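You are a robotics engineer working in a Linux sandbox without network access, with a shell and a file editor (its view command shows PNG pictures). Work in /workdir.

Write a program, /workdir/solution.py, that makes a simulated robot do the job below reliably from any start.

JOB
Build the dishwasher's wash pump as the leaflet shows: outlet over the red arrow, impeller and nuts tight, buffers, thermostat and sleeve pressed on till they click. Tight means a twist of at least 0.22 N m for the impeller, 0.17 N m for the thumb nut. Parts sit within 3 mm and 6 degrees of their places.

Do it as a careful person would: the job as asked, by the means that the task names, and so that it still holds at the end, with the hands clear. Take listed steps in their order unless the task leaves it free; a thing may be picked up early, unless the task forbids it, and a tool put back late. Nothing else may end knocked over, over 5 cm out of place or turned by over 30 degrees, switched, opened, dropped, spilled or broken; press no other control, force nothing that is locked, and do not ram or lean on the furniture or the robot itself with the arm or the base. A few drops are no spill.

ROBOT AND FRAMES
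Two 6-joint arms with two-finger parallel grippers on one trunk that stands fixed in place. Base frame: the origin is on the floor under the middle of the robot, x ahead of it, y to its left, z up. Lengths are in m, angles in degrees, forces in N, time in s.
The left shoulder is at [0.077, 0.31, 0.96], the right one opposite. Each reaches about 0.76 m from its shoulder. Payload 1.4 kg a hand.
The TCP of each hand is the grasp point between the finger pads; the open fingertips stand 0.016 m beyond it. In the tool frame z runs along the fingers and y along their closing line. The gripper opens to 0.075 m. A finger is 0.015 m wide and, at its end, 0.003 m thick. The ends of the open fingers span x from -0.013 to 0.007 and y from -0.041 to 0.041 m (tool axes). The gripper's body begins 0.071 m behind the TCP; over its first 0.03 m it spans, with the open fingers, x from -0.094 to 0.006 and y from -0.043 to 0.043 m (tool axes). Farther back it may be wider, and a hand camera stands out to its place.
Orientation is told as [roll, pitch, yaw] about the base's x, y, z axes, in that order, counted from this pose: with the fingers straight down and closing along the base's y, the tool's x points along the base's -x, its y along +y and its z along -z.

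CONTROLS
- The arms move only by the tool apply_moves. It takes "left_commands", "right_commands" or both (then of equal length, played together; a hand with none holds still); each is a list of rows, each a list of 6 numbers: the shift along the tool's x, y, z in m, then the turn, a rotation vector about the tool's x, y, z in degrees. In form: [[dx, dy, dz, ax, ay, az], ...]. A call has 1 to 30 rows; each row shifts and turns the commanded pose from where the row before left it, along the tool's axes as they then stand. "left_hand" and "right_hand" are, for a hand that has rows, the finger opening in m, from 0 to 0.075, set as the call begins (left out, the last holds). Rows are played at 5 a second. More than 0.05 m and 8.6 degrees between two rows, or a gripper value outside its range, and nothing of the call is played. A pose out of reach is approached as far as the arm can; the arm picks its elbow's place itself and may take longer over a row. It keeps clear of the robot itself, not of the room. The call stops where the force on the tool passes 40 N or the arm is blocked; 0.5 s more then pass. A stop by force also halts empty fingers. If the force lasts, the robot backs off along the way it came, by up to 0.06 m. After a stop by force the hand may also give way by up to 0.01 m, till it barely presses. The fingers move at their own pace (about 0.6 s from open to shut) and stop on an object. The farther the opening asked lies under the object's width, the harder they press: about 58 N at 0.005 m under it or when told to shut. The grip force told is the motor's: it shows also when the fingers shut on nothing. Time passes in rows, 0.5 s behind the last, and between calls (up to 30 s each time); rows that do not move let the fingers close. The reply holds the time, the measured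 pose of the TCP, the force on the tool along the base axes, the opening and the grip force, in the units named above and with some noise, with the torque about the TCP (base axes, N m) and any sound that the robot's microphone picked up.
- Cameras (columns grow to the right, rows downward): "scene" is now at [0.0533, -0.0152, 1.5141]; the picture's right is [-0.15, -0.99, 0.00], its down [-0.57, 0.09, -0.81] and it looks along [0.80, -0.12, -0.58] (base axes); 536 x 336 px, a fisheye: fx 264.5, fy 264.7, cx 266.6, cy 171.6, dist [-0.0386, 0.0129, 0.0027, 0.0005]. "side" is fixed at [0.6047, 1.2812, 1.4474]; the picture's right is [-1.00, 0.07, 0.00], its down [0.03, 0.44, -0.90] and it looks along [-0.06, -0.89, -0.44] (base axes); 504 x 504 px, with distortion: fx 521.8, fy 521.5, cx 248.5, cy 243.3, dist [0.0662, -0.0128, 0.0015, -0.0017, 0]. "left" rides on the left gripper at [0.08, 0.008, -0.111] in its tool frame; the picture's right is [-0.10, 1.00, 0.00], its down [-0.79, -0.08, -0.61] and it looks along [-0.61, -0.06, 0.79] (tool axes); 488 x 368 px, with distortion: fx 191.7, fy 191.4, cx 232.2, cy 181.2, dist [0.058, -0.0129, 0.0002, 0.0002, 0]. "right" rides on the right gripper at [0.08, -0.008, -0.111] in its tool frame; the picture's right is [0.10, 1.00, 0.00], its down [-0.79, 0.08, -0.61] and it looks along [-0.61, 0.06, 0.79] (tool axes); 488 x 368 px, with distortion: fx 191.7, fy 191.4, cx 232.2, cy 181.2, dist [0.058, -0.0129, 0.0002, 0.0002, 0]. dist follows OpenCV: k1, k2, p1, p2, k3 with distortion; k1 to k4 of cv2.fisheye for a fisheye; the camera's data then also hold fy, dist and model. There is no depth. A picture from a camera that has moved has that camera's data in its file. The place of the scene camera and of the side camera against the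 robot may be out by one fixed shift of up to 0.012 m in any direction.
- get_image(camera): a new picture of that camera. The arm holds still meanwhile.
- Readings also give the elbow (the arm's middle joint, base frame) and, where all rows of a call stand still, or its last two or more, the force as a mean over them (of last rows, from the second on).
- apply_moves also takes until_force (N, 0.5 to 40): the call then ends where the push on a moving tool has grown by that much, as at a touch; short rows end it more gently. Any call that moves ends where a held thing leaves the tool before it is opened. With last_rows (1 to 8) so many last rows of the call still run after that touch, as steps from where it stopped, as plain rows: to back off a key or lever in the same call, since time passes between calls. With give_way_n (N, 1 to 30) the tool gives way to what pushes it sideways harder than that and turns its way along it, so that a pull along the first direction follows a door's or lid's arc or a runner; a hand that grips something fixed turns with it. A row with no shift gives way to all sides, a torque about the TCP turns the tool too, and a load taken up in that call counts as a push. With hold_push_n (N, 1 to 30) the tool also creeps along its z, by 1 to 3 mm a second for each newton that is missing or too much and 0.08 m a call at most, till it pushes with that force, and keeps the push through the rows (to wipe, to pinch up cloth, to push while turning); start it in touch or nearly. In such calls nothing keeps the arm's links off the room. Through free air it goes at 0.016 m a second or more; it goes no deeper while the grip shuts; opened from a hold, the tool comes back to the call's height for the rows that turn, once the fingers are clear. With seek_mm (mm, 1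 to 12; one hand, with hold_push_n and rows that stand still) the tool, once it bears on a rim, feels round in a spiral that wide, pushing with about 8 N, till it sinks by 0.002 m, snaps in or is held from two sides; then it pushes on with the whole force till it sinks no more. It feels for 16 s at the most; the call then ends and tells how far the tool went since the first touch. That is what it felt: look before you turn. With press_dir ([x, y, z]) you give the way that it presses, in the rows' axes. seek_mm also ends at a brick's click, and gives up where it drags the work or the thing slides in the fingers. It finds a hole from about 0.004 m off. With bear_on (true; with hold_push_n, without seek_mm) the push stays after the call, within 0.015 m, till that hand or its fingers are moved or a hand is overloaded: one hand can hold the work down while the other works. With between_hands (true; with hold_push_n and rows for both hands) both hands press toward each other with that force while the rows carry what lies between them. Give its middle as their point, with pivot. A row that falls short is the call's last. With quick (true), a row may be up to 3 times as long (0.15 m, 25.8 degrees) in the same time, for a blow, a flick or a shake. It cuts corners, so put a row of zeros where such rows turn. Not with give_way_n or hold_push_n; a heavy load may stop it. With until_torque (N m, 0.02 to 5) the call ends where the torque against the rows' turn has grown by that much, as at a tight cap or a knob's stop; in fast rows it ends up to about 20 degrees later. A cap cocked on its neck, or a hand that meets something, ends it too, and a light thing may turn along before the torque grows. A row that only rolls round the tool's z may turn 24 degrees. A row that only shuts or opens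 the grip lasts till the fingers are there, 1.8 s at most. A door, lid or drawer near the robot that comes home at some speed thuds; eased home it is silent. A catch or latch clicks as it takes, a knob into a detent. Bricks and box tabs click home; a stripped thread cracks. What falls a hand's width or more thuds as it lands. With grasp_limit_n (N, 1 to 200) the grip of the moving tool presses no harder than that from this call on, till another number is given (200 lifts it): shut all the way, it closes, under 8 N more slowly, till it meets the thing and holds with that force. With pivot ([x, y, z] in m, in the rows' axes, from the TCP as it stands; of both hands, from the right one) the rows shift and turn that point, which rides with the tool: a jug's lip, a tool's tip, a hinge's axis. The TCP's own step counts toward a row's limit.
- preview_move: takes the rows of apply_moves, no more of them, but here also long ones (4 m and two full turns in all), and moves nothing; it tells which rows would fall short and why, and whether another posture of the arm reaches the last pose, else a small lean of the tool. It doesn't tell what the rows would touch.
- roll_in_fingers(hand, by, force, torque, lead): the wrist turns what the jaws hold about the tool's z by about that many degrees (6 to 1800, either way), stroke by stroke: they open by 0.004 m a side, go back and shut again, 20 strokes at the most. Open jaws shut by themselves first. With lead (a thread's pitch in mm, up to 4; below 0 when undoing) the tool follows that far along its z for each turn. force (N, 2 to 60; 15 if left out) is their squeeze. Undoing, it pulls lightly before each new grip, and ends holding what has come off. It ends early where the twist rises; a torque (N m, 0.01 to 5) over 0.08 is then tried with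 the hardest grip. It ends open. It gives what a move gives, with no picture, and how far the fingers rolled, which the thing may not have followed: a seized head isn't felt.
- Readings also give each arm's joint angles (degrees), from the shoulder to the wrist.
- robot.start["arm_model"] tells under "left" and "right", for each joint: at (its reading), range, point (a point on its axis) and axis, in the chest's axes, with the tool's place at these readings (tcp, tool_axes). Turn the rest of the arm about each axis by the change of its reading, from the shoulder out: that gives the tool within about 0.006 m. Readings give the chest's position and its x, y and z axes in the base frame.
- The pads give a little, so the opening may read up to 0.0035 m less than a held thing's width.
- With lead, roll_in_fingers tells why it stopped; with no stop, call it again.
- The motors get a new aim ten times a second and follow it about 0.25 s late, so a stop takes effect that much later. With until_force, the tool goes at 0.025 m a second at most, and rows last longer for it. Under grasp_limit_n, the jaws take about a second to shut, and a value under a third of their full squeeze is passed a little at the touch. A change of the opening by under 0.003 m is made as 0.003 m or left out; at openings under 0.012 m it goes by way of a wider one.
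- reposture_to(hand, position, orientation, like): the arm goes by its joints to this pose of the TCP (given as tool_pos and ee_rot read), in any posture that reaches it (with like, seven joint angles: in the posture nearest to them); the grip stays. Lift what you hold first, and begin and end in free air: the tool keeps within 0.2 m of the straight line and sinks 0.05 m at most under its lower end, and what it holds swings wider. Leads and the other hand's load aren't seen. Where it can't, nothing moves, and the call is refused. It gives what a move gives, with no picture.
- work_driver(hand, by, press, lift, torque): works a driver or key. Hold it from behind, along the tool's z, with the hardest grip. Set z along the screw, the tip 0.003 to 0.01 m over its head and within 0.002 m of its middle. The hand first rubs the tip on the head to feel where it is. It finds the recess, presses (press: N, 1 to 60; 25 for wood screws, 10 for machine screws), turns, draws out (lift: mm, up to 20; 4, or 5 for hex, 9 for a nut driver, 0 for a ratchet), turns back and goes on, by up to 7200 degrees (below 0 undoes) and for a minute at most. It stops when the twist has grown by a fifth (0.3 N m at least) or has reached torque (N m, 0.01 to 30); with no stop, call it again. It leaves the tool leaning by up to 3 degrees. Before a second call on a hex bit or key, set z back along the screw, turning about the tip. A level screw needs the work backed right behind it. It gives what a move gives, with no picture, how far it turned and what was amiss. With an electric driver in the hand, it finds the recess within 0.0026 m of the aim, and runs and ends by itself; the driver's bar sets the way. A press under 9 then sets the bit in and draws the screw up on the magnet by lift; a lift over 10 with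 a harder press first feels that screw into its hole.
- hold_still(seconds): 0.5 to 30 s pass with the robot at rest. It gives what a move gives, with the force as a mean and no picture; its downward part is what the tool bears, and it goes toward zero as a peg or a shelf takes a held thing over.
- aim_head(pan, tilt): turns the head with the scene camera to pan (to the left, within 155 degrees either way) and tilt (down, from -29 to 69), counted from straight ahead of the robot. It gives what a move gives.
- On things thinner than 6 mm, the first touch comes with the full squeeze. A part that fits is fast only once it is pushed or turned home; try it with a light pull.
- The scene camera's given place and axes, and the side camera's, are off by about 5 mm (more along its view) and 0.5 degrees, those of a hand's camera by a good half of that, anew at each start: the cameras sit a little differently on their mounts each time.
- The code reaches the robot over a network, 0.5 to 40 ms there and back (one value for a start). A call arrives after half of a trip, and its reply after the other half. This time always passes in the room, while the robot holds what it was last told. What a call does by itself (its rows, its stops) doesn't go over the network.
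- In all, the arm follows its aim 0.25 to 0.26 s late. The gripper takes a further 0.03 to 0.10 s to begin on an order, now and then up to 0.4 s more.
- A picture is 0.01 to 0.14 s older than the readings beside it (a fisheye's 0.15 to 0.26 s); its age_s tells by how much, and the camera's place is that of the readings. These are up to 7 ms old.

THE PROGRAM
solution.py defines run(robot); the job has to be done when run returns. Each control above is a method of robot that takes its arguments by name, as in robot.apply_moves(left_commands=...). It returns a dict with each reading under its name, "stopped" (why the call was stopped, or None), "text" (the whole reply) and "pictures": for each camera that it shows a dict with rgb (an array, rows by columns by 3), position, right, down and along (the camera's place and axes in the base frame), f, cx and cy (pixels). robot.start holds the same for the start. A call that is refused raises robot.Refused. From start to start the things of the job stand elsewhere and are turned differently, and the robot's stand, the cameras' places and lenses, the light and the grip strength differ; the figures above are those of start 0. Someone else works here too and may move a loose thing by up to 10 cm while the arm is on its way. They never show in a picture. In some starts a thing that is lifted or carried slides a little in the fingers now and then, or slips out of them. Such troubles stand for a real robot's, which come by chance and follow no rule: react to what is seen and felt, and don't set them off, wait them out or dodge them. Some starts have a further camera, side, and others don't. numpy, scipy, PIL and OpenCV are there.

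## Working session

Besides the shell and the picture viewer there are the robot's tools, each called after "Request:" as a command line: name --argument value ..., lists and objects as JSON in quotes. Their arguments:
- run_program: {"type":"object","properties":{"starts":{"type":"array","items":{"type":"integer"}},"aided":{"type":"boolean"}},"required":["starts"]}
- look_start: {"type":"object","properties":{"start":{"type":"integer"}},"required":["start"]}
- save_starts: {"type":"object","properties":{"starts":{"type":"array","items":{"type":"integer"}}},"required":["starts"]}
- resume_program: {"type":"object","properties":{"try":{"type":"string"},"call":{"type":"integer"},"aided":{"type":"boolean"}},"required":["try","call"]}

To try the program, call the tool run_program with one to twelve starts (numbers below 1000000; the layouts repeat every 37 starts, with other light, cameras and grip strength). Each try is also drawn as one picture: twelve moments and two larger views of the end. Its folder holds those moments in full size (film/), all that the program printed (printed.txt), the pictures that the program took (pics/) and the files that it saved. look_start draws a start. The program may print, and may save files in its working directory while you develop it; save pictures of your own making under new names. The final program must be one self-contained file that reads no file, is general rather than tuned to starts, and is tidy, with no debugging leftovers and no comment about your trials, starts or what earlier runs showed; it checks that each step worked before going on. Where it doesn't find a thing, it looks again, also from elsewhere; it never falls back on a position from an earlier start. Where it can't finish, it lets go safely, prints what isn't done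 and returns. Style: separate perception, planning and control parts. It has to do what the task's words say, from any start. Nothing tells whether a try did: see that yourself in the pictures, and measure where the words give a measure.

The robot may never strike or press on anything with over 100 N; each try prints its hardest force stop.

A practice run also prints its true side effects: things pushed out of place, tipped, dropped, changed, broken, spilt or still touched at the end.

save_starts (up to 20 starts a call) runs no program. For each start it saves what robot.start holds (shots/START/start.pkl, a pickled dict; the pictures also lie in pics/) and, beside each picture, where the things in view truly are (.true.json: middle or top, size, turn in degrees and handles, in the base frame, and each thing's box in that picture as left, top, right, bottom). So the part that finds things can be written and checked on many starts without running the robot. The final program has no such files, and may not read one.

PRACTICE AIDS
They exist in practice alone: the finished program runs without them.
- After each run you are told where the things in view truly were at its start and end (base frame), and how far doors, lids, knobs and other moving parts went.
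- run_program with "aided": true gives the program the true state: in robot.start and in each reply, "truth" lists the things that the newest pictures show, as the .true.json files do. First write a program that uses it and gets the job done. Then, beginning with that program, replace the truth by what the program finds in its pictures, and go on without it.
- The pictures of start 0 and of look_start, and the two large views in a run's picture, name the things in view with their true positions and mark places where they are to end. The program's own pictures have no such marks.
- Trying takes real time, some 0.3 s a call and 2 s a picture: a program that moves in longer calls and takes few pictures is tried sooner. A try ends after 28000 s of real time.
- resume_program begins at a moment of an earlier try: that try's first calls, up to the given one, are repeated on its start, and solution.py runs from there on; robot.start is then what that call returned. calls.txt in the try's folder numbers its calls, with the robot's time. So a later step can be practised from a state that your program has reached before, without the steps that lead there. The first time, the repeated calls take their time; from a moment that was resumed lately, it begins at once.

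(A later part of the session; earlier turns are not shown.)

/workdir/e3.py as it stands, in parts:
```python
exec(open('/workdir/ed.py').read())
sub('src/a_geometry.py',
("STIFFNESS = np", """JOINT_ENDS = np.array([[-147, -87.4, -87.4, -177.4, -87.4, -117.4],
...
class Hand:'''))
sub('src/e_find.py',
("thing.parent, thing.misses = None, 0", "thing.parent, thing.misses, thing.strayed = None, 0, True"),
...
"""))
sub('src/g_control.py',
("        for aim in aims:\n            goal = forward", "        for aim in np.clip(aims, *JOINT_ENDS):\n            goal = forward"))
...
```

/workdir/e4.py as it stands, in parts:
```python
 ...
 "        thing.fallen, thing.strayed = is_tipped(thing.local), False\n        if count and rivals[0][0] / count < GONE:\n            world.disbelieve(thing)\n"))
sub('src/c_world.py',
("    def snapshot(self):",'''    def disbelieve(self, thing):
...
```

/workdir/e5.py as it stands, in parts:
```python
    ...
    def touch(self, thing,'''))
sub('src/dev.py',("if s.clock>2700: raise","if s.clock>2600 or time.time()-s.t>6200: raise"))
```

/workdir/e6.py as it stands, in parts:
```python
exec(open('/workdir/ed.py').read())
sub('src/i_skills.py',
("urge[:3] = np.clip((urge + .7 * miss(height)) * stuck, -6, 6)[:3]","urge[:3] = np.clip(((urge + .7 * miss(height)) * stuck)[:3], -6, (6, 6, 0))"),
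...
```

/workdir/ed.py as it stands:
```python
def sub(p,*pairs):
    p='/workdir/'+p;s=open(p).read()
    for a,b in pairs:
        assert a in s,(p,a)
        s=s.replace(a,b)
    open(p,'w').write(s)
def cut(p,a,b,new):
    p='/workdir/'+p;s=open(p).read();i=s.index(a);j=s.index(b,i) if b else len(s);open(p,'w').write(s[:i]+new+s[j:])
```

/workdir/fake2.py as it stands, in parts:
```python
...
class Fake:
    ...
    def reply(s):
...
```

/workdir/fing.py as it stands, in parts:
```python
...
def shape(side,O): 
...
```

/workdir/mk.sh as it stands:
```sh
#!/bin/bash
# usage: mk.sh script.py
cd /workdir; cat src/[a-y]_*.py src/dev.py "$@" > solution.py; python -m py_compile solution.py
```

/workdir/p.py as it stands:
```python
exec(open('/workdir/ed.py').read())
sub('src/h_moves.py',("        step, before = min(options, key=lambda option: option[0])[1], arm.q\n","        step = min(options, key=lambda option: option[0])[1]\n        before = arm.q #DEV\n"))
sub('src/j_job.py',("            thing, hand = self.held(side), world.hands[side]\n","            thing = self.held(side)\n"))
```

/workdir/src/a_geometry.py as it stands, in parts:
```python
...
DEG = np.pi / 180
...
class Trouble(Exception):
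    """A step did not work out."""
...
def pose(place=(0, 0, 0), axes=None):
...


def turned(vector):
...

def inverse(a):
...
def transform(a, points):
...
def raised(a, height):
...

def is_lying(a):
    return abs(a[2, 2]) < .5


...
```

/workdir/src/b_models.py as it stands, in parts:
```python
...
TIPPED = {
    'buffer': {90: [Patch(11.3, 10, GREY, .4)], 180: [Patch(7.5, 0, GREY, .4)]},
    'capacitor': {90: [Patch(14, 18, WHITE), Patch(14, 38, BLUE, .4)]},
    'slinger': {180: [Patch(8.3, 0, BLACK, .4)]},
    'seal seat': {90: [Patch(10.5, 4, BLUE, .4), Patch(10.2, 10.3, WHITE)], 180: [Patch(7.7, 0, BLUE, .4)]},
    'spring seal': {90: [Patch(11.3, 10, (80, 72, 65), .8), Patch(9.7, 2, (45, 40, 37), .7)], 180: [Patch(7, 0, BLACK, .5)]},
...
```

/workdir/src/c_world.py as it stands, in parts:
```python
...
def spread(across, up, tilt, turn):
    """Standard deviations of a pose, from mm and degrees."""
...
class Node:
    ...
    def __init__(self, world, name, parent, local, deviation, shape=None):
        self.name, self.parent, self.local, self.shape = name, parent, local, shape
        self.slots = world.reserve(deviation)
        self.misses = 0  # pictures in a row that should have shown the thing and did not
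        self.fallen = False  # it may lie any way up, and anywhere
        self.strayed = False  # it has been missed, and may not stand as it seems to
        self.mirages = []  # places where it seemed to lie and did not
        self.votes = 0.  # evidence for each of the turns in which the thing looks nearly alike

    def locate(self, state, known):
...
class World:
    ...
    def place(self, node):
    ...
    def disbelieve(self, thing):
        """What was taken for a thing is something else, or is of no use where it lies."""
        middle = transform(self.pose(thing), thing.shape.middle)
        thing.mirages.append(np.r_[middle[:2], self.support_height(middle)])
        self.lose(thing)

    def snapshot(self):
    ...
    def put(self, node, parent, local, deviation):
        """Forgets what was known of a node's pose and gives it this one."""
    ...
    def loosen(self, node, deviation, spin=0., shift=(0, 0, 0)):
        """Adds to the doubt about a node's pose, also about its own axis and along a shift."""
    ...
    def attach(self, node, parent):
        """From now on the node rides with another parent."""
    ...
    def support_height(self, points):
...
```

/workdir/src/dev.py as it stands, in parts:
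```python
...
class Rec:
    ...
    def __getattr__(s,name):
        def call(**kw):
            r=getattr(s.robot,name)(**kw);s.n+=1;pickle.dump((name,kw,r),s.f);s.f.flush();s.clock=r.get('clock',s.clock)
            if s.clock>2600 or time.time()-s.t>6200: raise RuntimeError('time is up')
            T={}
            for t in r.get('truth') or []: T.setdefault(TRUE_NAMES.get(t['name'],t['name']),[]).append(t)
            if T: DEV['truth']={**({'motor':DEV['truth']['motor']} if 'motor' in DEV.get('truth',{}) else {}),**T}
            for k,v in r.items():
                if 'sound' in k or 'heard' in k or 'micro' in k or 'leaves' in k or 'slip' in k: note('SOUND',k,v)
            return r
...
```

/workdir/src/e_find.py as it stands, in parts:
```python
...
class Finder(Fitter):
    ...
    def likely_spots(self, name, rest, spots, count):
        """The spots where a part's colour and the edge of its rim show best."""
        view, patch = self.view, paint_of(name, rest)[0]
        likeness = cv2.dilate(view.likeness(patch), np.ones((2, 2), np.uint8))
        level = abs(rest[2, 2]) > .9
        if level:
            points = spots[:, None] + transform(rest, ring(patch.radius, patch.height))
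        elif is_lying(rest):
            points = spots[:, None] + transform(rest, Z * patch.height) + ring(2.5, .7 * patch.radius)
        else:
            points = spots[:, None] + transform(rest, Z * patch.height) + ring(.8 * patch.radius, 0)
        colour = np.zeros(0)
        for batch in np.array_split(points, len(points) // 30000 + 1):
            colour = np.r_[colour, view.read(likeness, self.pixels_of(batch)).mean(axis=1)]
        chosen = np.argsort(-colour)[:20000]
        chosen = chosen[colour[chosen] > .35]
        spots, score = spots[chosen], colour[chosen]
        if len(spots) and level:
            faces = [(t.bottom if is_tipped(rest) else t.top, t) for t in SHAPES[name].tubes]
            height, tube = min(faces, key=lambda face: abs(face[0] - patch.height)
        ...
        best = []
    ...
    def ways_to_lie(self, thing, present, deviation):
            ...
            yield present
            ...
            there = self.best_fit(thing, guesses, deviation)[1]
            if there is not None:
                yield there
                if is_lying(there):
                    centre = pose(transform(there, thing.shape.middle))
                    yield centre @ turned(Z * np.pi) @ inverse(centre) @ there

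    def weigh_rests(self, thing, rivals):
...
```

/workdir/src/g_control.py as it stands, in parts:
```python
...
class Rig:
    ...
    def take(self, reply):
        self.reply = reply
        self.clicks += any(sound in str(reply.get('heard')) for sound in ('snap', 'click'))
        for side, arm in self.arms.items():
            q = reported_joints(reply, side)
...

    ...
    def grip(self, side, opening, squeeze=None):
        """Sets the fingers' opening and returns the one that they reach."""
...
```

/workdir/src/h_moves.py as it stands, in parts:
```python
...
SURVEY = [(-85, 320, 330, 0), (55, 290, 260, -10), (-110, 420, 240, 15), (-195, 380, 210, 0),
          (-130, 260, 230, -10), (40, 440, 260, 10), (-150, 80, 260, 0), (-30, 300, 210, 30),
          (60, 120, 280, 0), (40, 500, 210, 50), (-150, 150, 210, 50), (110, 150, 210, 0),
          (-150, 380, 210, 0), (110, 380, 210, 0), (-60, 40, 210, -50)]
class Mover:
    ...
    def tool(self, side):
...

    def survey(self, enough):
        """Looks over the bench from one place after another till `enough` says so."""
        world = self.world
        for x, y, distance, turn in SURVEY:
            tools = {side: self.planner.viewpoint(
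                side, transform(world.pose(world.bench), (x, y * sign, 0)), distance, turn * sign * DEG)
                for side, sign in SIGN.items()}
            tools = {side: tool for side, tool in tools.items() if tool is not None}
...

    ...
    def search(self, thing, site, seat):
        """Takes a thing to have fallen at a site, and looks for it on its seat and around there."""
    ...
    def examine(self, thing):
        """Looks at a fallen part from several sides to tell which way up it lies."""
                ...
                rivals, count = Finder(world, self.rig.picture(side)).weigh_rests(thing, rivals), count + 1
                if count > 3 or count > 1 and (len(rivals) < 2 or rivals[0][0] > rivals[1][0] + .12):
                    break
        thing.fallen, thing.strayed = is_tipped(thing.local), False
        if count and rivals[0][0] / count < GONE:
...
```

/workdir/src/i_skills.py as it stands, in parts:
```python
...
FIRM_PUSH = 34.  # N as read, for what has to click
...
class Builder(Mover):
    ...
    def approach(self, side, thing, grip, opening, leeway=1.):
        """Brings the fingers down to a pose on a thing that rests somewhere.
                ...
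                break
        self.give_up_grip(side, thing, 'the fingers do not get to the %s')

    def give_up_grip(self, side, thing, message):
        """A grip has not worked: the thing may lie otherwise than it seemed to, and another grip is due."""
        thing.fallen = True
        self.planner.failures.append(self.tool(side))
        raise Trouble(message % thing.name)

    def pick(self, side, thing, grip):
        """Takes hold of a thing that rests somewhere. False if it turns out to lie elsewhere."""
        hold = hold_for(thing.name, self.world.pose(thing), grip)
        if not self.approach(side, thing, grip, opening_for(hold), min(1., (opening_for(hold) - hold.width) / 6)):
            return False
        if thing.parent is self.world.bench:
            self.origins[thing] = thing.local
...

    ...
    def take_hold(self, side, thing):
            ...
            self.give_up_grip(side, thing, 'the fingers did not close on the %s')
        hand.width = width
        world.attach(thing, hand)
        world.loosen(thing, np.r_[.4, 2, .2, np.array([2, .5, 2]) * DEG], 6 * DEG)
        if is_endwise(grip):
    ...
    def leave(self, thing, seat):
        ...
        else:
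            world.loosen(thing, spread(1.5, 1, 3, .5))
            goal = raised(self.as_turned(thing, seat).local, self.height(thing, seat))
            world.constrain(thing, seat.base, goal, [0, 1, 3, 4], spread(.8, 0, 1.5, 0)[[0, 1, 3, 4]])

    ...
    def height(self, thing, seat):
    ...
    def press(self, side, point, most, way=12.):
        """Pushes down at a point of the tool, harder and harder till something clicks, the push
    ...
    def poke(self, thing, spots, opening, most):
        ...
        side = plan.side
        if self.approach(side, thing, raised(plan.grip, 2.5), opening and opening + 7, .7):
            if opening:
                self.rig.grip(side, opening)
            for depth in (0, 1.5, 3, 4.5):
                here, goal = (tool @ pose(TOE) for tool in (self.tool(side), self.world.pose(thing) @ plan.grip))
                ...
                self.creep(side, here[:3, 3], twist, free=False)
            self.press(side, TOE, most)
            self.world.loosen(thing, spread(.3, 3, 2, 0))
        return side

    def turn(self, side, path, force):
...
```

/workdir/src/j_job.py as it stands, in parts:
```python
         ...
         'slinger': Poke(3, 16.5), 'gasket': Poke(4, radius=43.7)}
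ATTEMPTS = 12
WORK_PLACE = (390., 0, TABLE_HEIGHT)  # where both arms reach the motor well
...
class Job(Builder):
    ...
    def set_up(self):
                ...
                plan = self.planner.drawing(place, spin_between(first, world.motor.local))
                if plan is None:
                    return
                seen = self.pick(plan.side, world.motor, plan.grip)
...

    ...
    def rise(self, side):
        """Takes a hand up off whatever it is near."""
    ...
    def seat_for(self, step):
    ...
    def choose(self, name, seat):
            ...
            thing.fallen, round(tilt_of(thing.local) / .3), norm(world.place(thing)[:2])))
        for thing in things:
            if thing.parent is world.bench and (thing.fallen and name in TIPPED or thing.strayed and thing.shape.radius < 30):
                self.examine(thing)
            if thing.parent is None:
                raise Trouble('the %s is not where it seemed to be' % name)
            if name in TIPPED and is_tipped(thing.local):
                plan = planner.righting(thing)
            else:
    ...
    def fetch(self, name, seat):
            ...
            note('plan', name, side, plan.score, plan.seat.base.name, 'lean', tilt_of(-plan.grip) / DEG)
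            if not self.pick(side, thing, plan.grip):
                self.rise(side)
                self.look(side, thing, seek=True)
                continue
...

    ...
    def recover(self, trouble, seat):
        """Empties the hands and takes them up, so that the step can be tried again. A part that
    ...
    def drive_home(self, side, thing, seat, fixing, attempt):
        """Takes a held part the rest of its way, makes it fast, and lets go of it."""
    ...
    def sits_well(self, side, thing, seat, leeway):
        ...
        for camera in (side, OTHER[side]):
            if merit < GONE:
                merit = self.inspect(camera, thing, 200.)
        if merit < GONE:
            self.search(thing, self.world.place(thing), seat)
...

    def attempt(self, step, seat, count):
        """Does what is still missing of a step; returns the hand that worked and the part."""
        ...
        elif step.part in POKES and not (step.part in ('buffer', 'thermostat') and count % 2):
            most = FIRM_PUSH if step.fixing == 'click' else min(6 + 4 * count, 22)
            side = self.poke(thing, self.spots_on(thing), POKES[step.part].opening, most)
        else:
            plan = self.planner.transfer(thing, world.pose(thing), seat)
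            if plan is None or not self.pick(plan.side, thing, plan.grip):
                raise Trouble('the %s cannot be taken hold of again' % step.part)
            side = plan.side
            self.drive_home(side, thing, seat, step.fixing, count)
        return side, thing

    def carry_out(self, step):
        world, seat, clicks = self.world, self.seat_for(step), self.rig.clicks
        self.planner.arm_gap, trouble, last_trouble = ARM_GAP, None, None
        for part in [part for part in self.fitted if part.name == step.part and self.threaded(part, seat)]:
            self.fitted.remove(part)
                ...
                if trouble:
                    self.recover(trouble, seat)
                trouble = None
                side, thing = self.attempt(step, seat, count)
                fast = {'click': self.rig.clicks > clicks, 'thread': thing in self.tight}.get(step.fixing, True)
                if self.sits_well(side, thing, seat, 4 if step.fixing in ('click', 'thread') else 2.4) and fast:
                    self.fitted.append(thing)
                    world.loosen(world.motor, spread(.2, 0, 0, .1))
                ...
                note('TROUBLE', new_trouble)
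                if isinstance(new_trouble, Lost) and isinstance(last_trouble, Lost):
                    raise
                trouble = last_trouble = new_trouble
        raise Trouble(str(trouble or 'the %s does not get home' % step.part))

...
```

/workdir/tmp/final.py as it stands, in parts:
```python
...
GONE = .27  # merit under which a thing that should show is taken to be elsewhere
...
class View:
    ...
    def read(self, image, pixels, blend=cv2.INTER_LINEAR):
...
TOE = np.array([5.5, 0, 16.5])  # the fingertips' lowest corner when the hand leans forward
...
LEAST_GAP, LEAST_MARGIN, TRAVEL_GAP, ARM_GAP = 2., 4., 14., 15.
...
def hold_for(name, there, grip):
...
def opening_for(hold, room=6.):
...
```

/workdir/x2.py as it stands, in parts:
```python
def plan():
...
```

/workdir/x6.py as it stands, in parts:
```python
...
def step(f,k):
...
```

```bash
cd /workdir && python - <<'E'
exec(open('/workdir/ed.py').read())
sub('src/e_find.py',
("""            if there is not None:
                yield there
                if is_lying(there):
                    centre = pose(transform(there, thing.shape.middle))
                    yield centre @ turned(Z * np.pi) @ inverse(centre) @ there
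""","""            if there is not None:
                centre = pose(transform(there, thing.shape.middle))
                for turn in range(0, 360, 360 if is_level(there) else 180 if is_lying(there) else 60):
                    yield centre @ turned(Z * turn * DEG) @ inverse(centre) @ there
"""),
("""        level = abs(rest[2, 2]) > .9
        if level:
""","""        if is_level(rest):
"""),
("if len(spots) and level:","if len(spots) and is_level(rest):"))
sub('src/a_geometry.py',
("""def is_lying(a):""","""def is_level(a):
    return abs(a[2, 2]) > .9


def is_lying(a):"""))
sub('src/c_world.py',
("""        self.mirages = []  # places where it seemed to lie and did not
""","""        self.mirages = []  # places where it seemed to lie and did not
        self.letdowns = 0  # grips in a row that have not worked on it
"""),
("""        thing.mirages.append(np.r_[middle[:2], self.support_height(middle)])
""","""        thing.mirages.append(np.r_[middle[:2], self.support_height(middle)])
        thing.letdowns = 0
"""))
sub('src/g_control.py',
("""        self.clicks += any(sound in str(reply.get('heard')) for sound in ('snap', 'click'))
""","""        heard = str(reply.get('heard'))
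        self.clicks += ('snap' in heard or 'click' in heard) - ('pop' in heard)
"""))
sub('src/h_moves.py',
('''    def survey(self, enough):
        """Looks over the bench from one place after another till `enough` says so."""
        world = self.world
        for x, y, distance, turn in SURVEY:
''','''    def survey(self, enough):
        """Looks over the bench from one place after another till `enough` says so. After each
        false find it begins one place farther on."""
        world = self.world
        first = sum(len(part.mirages) for part in world.parts if part.parent is None) % len(SURVEY)
        for x, y, distance, turn in SURVEY[first:] + SURVEY[:first]:
'''),
("""                if count > 3 or count > 1 and (len(rivals) < 2 or rivals[0][0] > rivals[1][0] + .12):
                    break
""","""                decided = len(rivals) < 2 or not GONE < rivals[0][0] < rivals[1][0] + .12
                if count > 3 or count > 1 and decided:
                    break
"""))
sub('src/i_skills.py',
("""        self.give_up_grip(side, thing, 'the fingers do not get to the %s')

    def give_up_grip(self, side, thing, message):
        \"\"\"A grip has not worked: the thing may lie otherwise than it seemed to, and another grip is due.\"\"\"
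        thing.fallen = True
        self.planner.failures.append(self.tool(side))
        raise Trouble(message % thing.name)
""","""        self.give_up_grip(side, thing, 'the fingers do not get to the %s')

    def doubt_grip(self, thing, tool):
        \"\"\"A grip has not worked: another one is due, and the thing has to be looked at anew.\"\"\"
        self.planner.failures.append(tool)
        thing.strayed, thing.letdowns = True, thing.letdowns + 1

    def give_up_grip(self, side, thing, message):
        \"\"\"The fingers have met something unforeseen, so the thing may lie any way up by now.\"\"\"
        thing.fallen = True
        self.doubt_grip(thing, self.tool(side))
        raise Trouble(message % thing.name)
"""),
("""        hand.width = width
        world.attach(thing, hand)
""","""        hand.width, thing.letdowns = width, 0
        world.attach(thing, hand)
"""),
("""        else:
            world.loosen(thing, spread(1.5, 1, 3, .5))
            goal = raised(""","""        else:
            if self.height(thing, seat) < -3:  # the fingers have slid on past it
                world.put(thing, seat.base, raised(thing.local, -self.height(thing, seat)), spread(.5, 1, 1, .5))
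            world.loosen(thing, spread(1.5, 1, 3, .5))
            goal = raised("""),
('''        if self.approach(side, thing, raised(plan.grip, 2.5), opening and opening + 7, .7):
            if opening:
                self.rig.grip(side, opening)
''','''        if self.approach(side, thing, raised(plan.grip, 5.5 if opening else 2.5), opening and opening + 7, .7):
            if opening:
                self.rig.grip(side, opening, 10)
'''),
("""            self.press(side, TOE, most)
            self.world.loosen""","""            self.press(side, TOE, most)
            if opening:
                self.rig.grip(side, opening + 7)
            self.world.loosen"""),
("""        if plan is None:
            raise Trouble('the fingers find no way""","""        if plan is None:
            raise Trouble('the fingers find no way"""))
sub('src/j_job.py',
("ATTEMPTS = 12","ATTEMPTS = 20"),
("""        for thing in things:
            if thing.parent is world.bench and (thing.fallen and name in TIPPED or thing.strayed and thing.shape.radius < 30):
                self.examine(thing)
""","""        for thing in things:
            doubtful = thing.fallen and name in TIPPED or thing.strayed and thing.shape.radius < 30
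            if thing.parent is world.bench and thing.letdowns > 4:
                world.disbelieve(thing)
            elif thing.parent is world.bench and doubtful:
                self.examine(thing)
"""),
("""            if not self.pick(side, thing, plan.grip):
                self.rise(side)
""","""            tool = world.pose(thing) @ plan.grip
            if not self.pick(side, thing, plan.grip):
                self.doubt_grip(thing, tool)
                self.rise(side)
"""),
("""        if merit < GONE:
            self.search(thing, self.world.place(thing), seat)
""","""        if merit < GONE or self.height(thing, seat) < -5:
            self.search(thing, self.world.place(thing), seat)
"""),
("""    def attempt(self, step, seat, count):""","""    def attempt(self, step, seat, count, clicked):"""),
("""            most = FIRM_PUSH if step.fixing == 'click' else min(6 + 4 * count, 22)
""","""            most = FIRM_PUSH if step.fixing == 'click' and not clicked else min(6 + 4 * count, 22)
"""),
("""    def carry_out(self, step):
        world, seat, clicks = self.world, self.seat_for(step), self.rig.clicks
        self.planner.arm_gap, trouble, last_trouble = ARM_GAP, None, None
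""","""    def think_again(self, step, seat, losses):
        \"\"\"A part that is nowhere on the bench may be on its seat, or at a place that was ruled out.\"\"\"
        for part in [part for part in self.world.parts if part.name == step.part and part.parent is None][:1]:
            self.search(part, transform(self.world.pose(seat.base), seat.local[:3, 3]), seat)
            if losses > 1:
                part.mirages.clear()

    def carry_out(self, step):
        world, seat, clicks = self.world, self.seat_for(step), self.rig.clicks
        self.planner.arm_gap, trouble, losses = ARM_GAP, None, 0
"""),
("""                    self.recover(trouble, seat)
                trouble = None
                side, thing = self.attempt(step, seat, count)
""","""                    self.recover(trouble, seat)
                if isinstance(trouble, Lost):
                    self.think_again(step, seat, losses)
                trouble = None
                side, thing = self.attempt(step, seat, count, self.rig.clicks > clicks)
"""),
("""                if isinstance(new_trouble, Lost) and isinstance(last_trouble, Lost):
                    raise
                trouble = last_trouble = new_trouble
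""","""                trouble, losses = new_trouble, losses + isinstance(new_trouble, Lost)
                if losses > 3:
                    break
"""))
sub('src/dev.py',("s.clock>2600 or time.time()-s.t>6200","s.clock>3300 or time.time()-s.t>7400"))
E
grep -n "def put\b" -A12 src/c_world.py; grep -n "def attach" -A16 src/c_world.py; grep -n "def raised" -A3 src/a_geometry.py; cat x9.py
```

```text
166:    def put(self, node, parent, local, deviation):
167-        """Forgets what was known of a node's pose and gives it this one."""
168-        node.parent, node.local, node.shape, self.known = parent, local, SHAPES.get(node.name), {}
169-        self.state[node.slots] = 0
170-        self.covariance[node.slots] = self.covariance[:, node.slots] = 0
171-        self.loosen(node, deviation)
172-
173-    def loosen(self, node, deviation, spin=0., shift=(0, 0, 0)):
174-        """Adds to the doubt about a node's pose, also about its own axis and along a shift."""
175-        turn = spin * node.local[:3, 2] * bool(node.shape and node.shape.folds)
176-        twists = np.r_[np.diag(deviation), [[0, 0, 0, *turn], [*shift, 0, 0, 0]]]
177-        self.covariance[node.slots, node.slots] += twists.T @ twists
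178-
179:    def attach(self, node, parent):
180-        """From now on the node rides with another parent."""
181-        here, slope = node.locate(self.state, self.known)
182-        above, parent_slope = parent.locate(self.state, self.known)
183-        change = np.eye(len(self.state))
184-        change[node.slots] = (np.kron(np.eye(2), above[:3, :3].T) @ twist_at(here[:3, 3])
185-                              @ (slope - parent_slope))
186-        node.parent, node.local, node.shape = parent, inverse(above) @ here, SHAPES[node.name]
187-        self.state[node.slots] = 0
188-        self.correct(self.state, change @ self.covariance @ change.T)
189-
190-    def measure(self, rows, misses, deviation):
191-        """Kalman update with linear measurements: rows @ change of state = misses."""
192-        shared = self.covariance @ rows.T
193-        gain = shared @ np.linalg.inv(rows @ shared + np.diag(np.square(deviation)))
194-        self.correct(self.state + gain @ misses, self.covariance - gain @ shared.T)
195-
88:def raised(a, height):
89-    return pose(Z * height) @ a
90-
91-
def run(robot):
    robot=Rec(robot);job=Job(robot);w=DEV['world']=job.world;left=list(STEPS)
    try:
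        job.set_up();note('motor now',w.place(w.motor))
        while left:
            note('STEP',len(STEPS)-len(left),left[0].part,time.time()-robot.t,time.process_time())
            job.carry_out(left[0])
            if left[0] is NUTS[-1]: job.go_over_nuts()
            left.pop(0)
        job.go_both({side:job.parking(side) for side in SIGN})
        print('The pump is assembled.')
    except Exception as trouble:
        note('FAILED',len(STEPS)-len(left),trouble);note(traceback.format_exc());print('Stopped:',len(STEPS)-len(left),trouble)
        try: job.withdraw(job.seat_for((left or STEPS)[0]))
        except Exception: note(traceback.format_exc())
    note('END',time.time()-robot.t,time.process_time())
```

```bash
cd /workdir && python - <<'E'
exec(open('/workdir/ed.py').read())
sub('src/j_job.py',
("""            tool = world.pose(thing) @ plan.grip
            if not self.pick(side, thing, plan.grip):
                self.doubt_grip(thing, tool)
""","""            if not self.pick(side, thing, plan.grip):
"""),
("""            if plan is None or not self.pick(plan.side, thing, plan.grip):
                raise Trouble('the %s cannot be taken hold of again' % step.part)
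            side = plan.side
            self.drive_home(side, thing, seat, step.fixing, count)
""","""            if plan is None:
                raise Trouble('the %s cannot be taken hold of again' % step.part)
            side = plan.side
            if self.pick(side, thing, plan.grip):
                self.drive_home(side, thing, seat, step.fixing, count)
"""),
("""                trouble = None
                side, thing = self.attempt(""","""                trouble, clicks = None, min(clicks, self.rig.clicks)
                side, thing = self.attempt("""))
sub('src/i_skills.py',
("""        hold = hold_for(thing.name, self.world.pose(thing), grip)
        if not self.approach(side, thing, grip, opening_for(hold), min(1., (opening_for(hold) - hold.width) / 6)):
            return False
""","""        there = self.world.pose(thing)
        hold = hold_for(thing.name, there, grip)
        if not self.approach(side, thing, grip, opening_for(hold), min(1., (opening_for(hold) - hold.width) / 6)):
            self.doubt_grip(thing, there @ grip)
            return False
"""))
E
export OMP_NUM_THREADS=1 OPENBLAS_NUM_THREADS=1; ./mk.sh x9.py; (python fake2.py x9.py "(420,20)" 2>&1 | tail -5; grep -E "TROUBLE|FAILED|END|Error" tmp/b/start999/notes.txt | head) ; python - <<'E'
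import glob,re,collections
D=collections.defaultdict(list)
for d in sorted(glob.glob('/workdir/runs/*_start*')):
    r,s=re.match(r'.*/(\d+)_start(\d+)',d).groups()
    try: t=open(d+'/notes.txt').read()
    except: continue
    st=re.findall(r'STEP (\d+)',t)
    if st and int(r)>=15: D[int(s)%37].append(f"{r}:{s}:{st[0]}-{st[-1]}{'F' if 'FAILED' in t else ''}")
for k in range(37): print(k,' '.join(D[k]))
E
```

```text
The pump is assembled.
852.8999999999978 271
 609  852.9 END 79.47 79.64
0 
1 017:38:0-19F 028:112:0-0F
2 015:2:0-17
3 028:114:0-17
4 
5 
6 017:43:0-19
7 015:7:0-17F 017:44:0-11F
8 028:119:0-6F
9 015:9:0-16F 017:46:0-19
10 017:47:0-19
11 
12 028:123:0-17
13 024:87:0-1F
14 017:51:0-13
15 015:15:0-14F 028:126:0-17
16 
17 024:91:0-19
18 024:92:0-19
19 024:93:0-4F 028:130:0-17
20 017:57:0-19F 028:131:0-17
21 
22 015:22:0-16F 017:59:0-17F
23 017:60:0-19
24 024:98:0-19
25 024:99:0-19
26 024:100:0-12F 028:137:0-15F
27 024:101:0-19
28 024:102:0-19
29 028:140:0-17
30 024:104:0-19
31 017:68:0-16F 028:142:0-16F
32 024:106:0-19
33 017:70:0-19 028:144:0-17
34 024:108:0-19
35 
36 028:147:0-17
```

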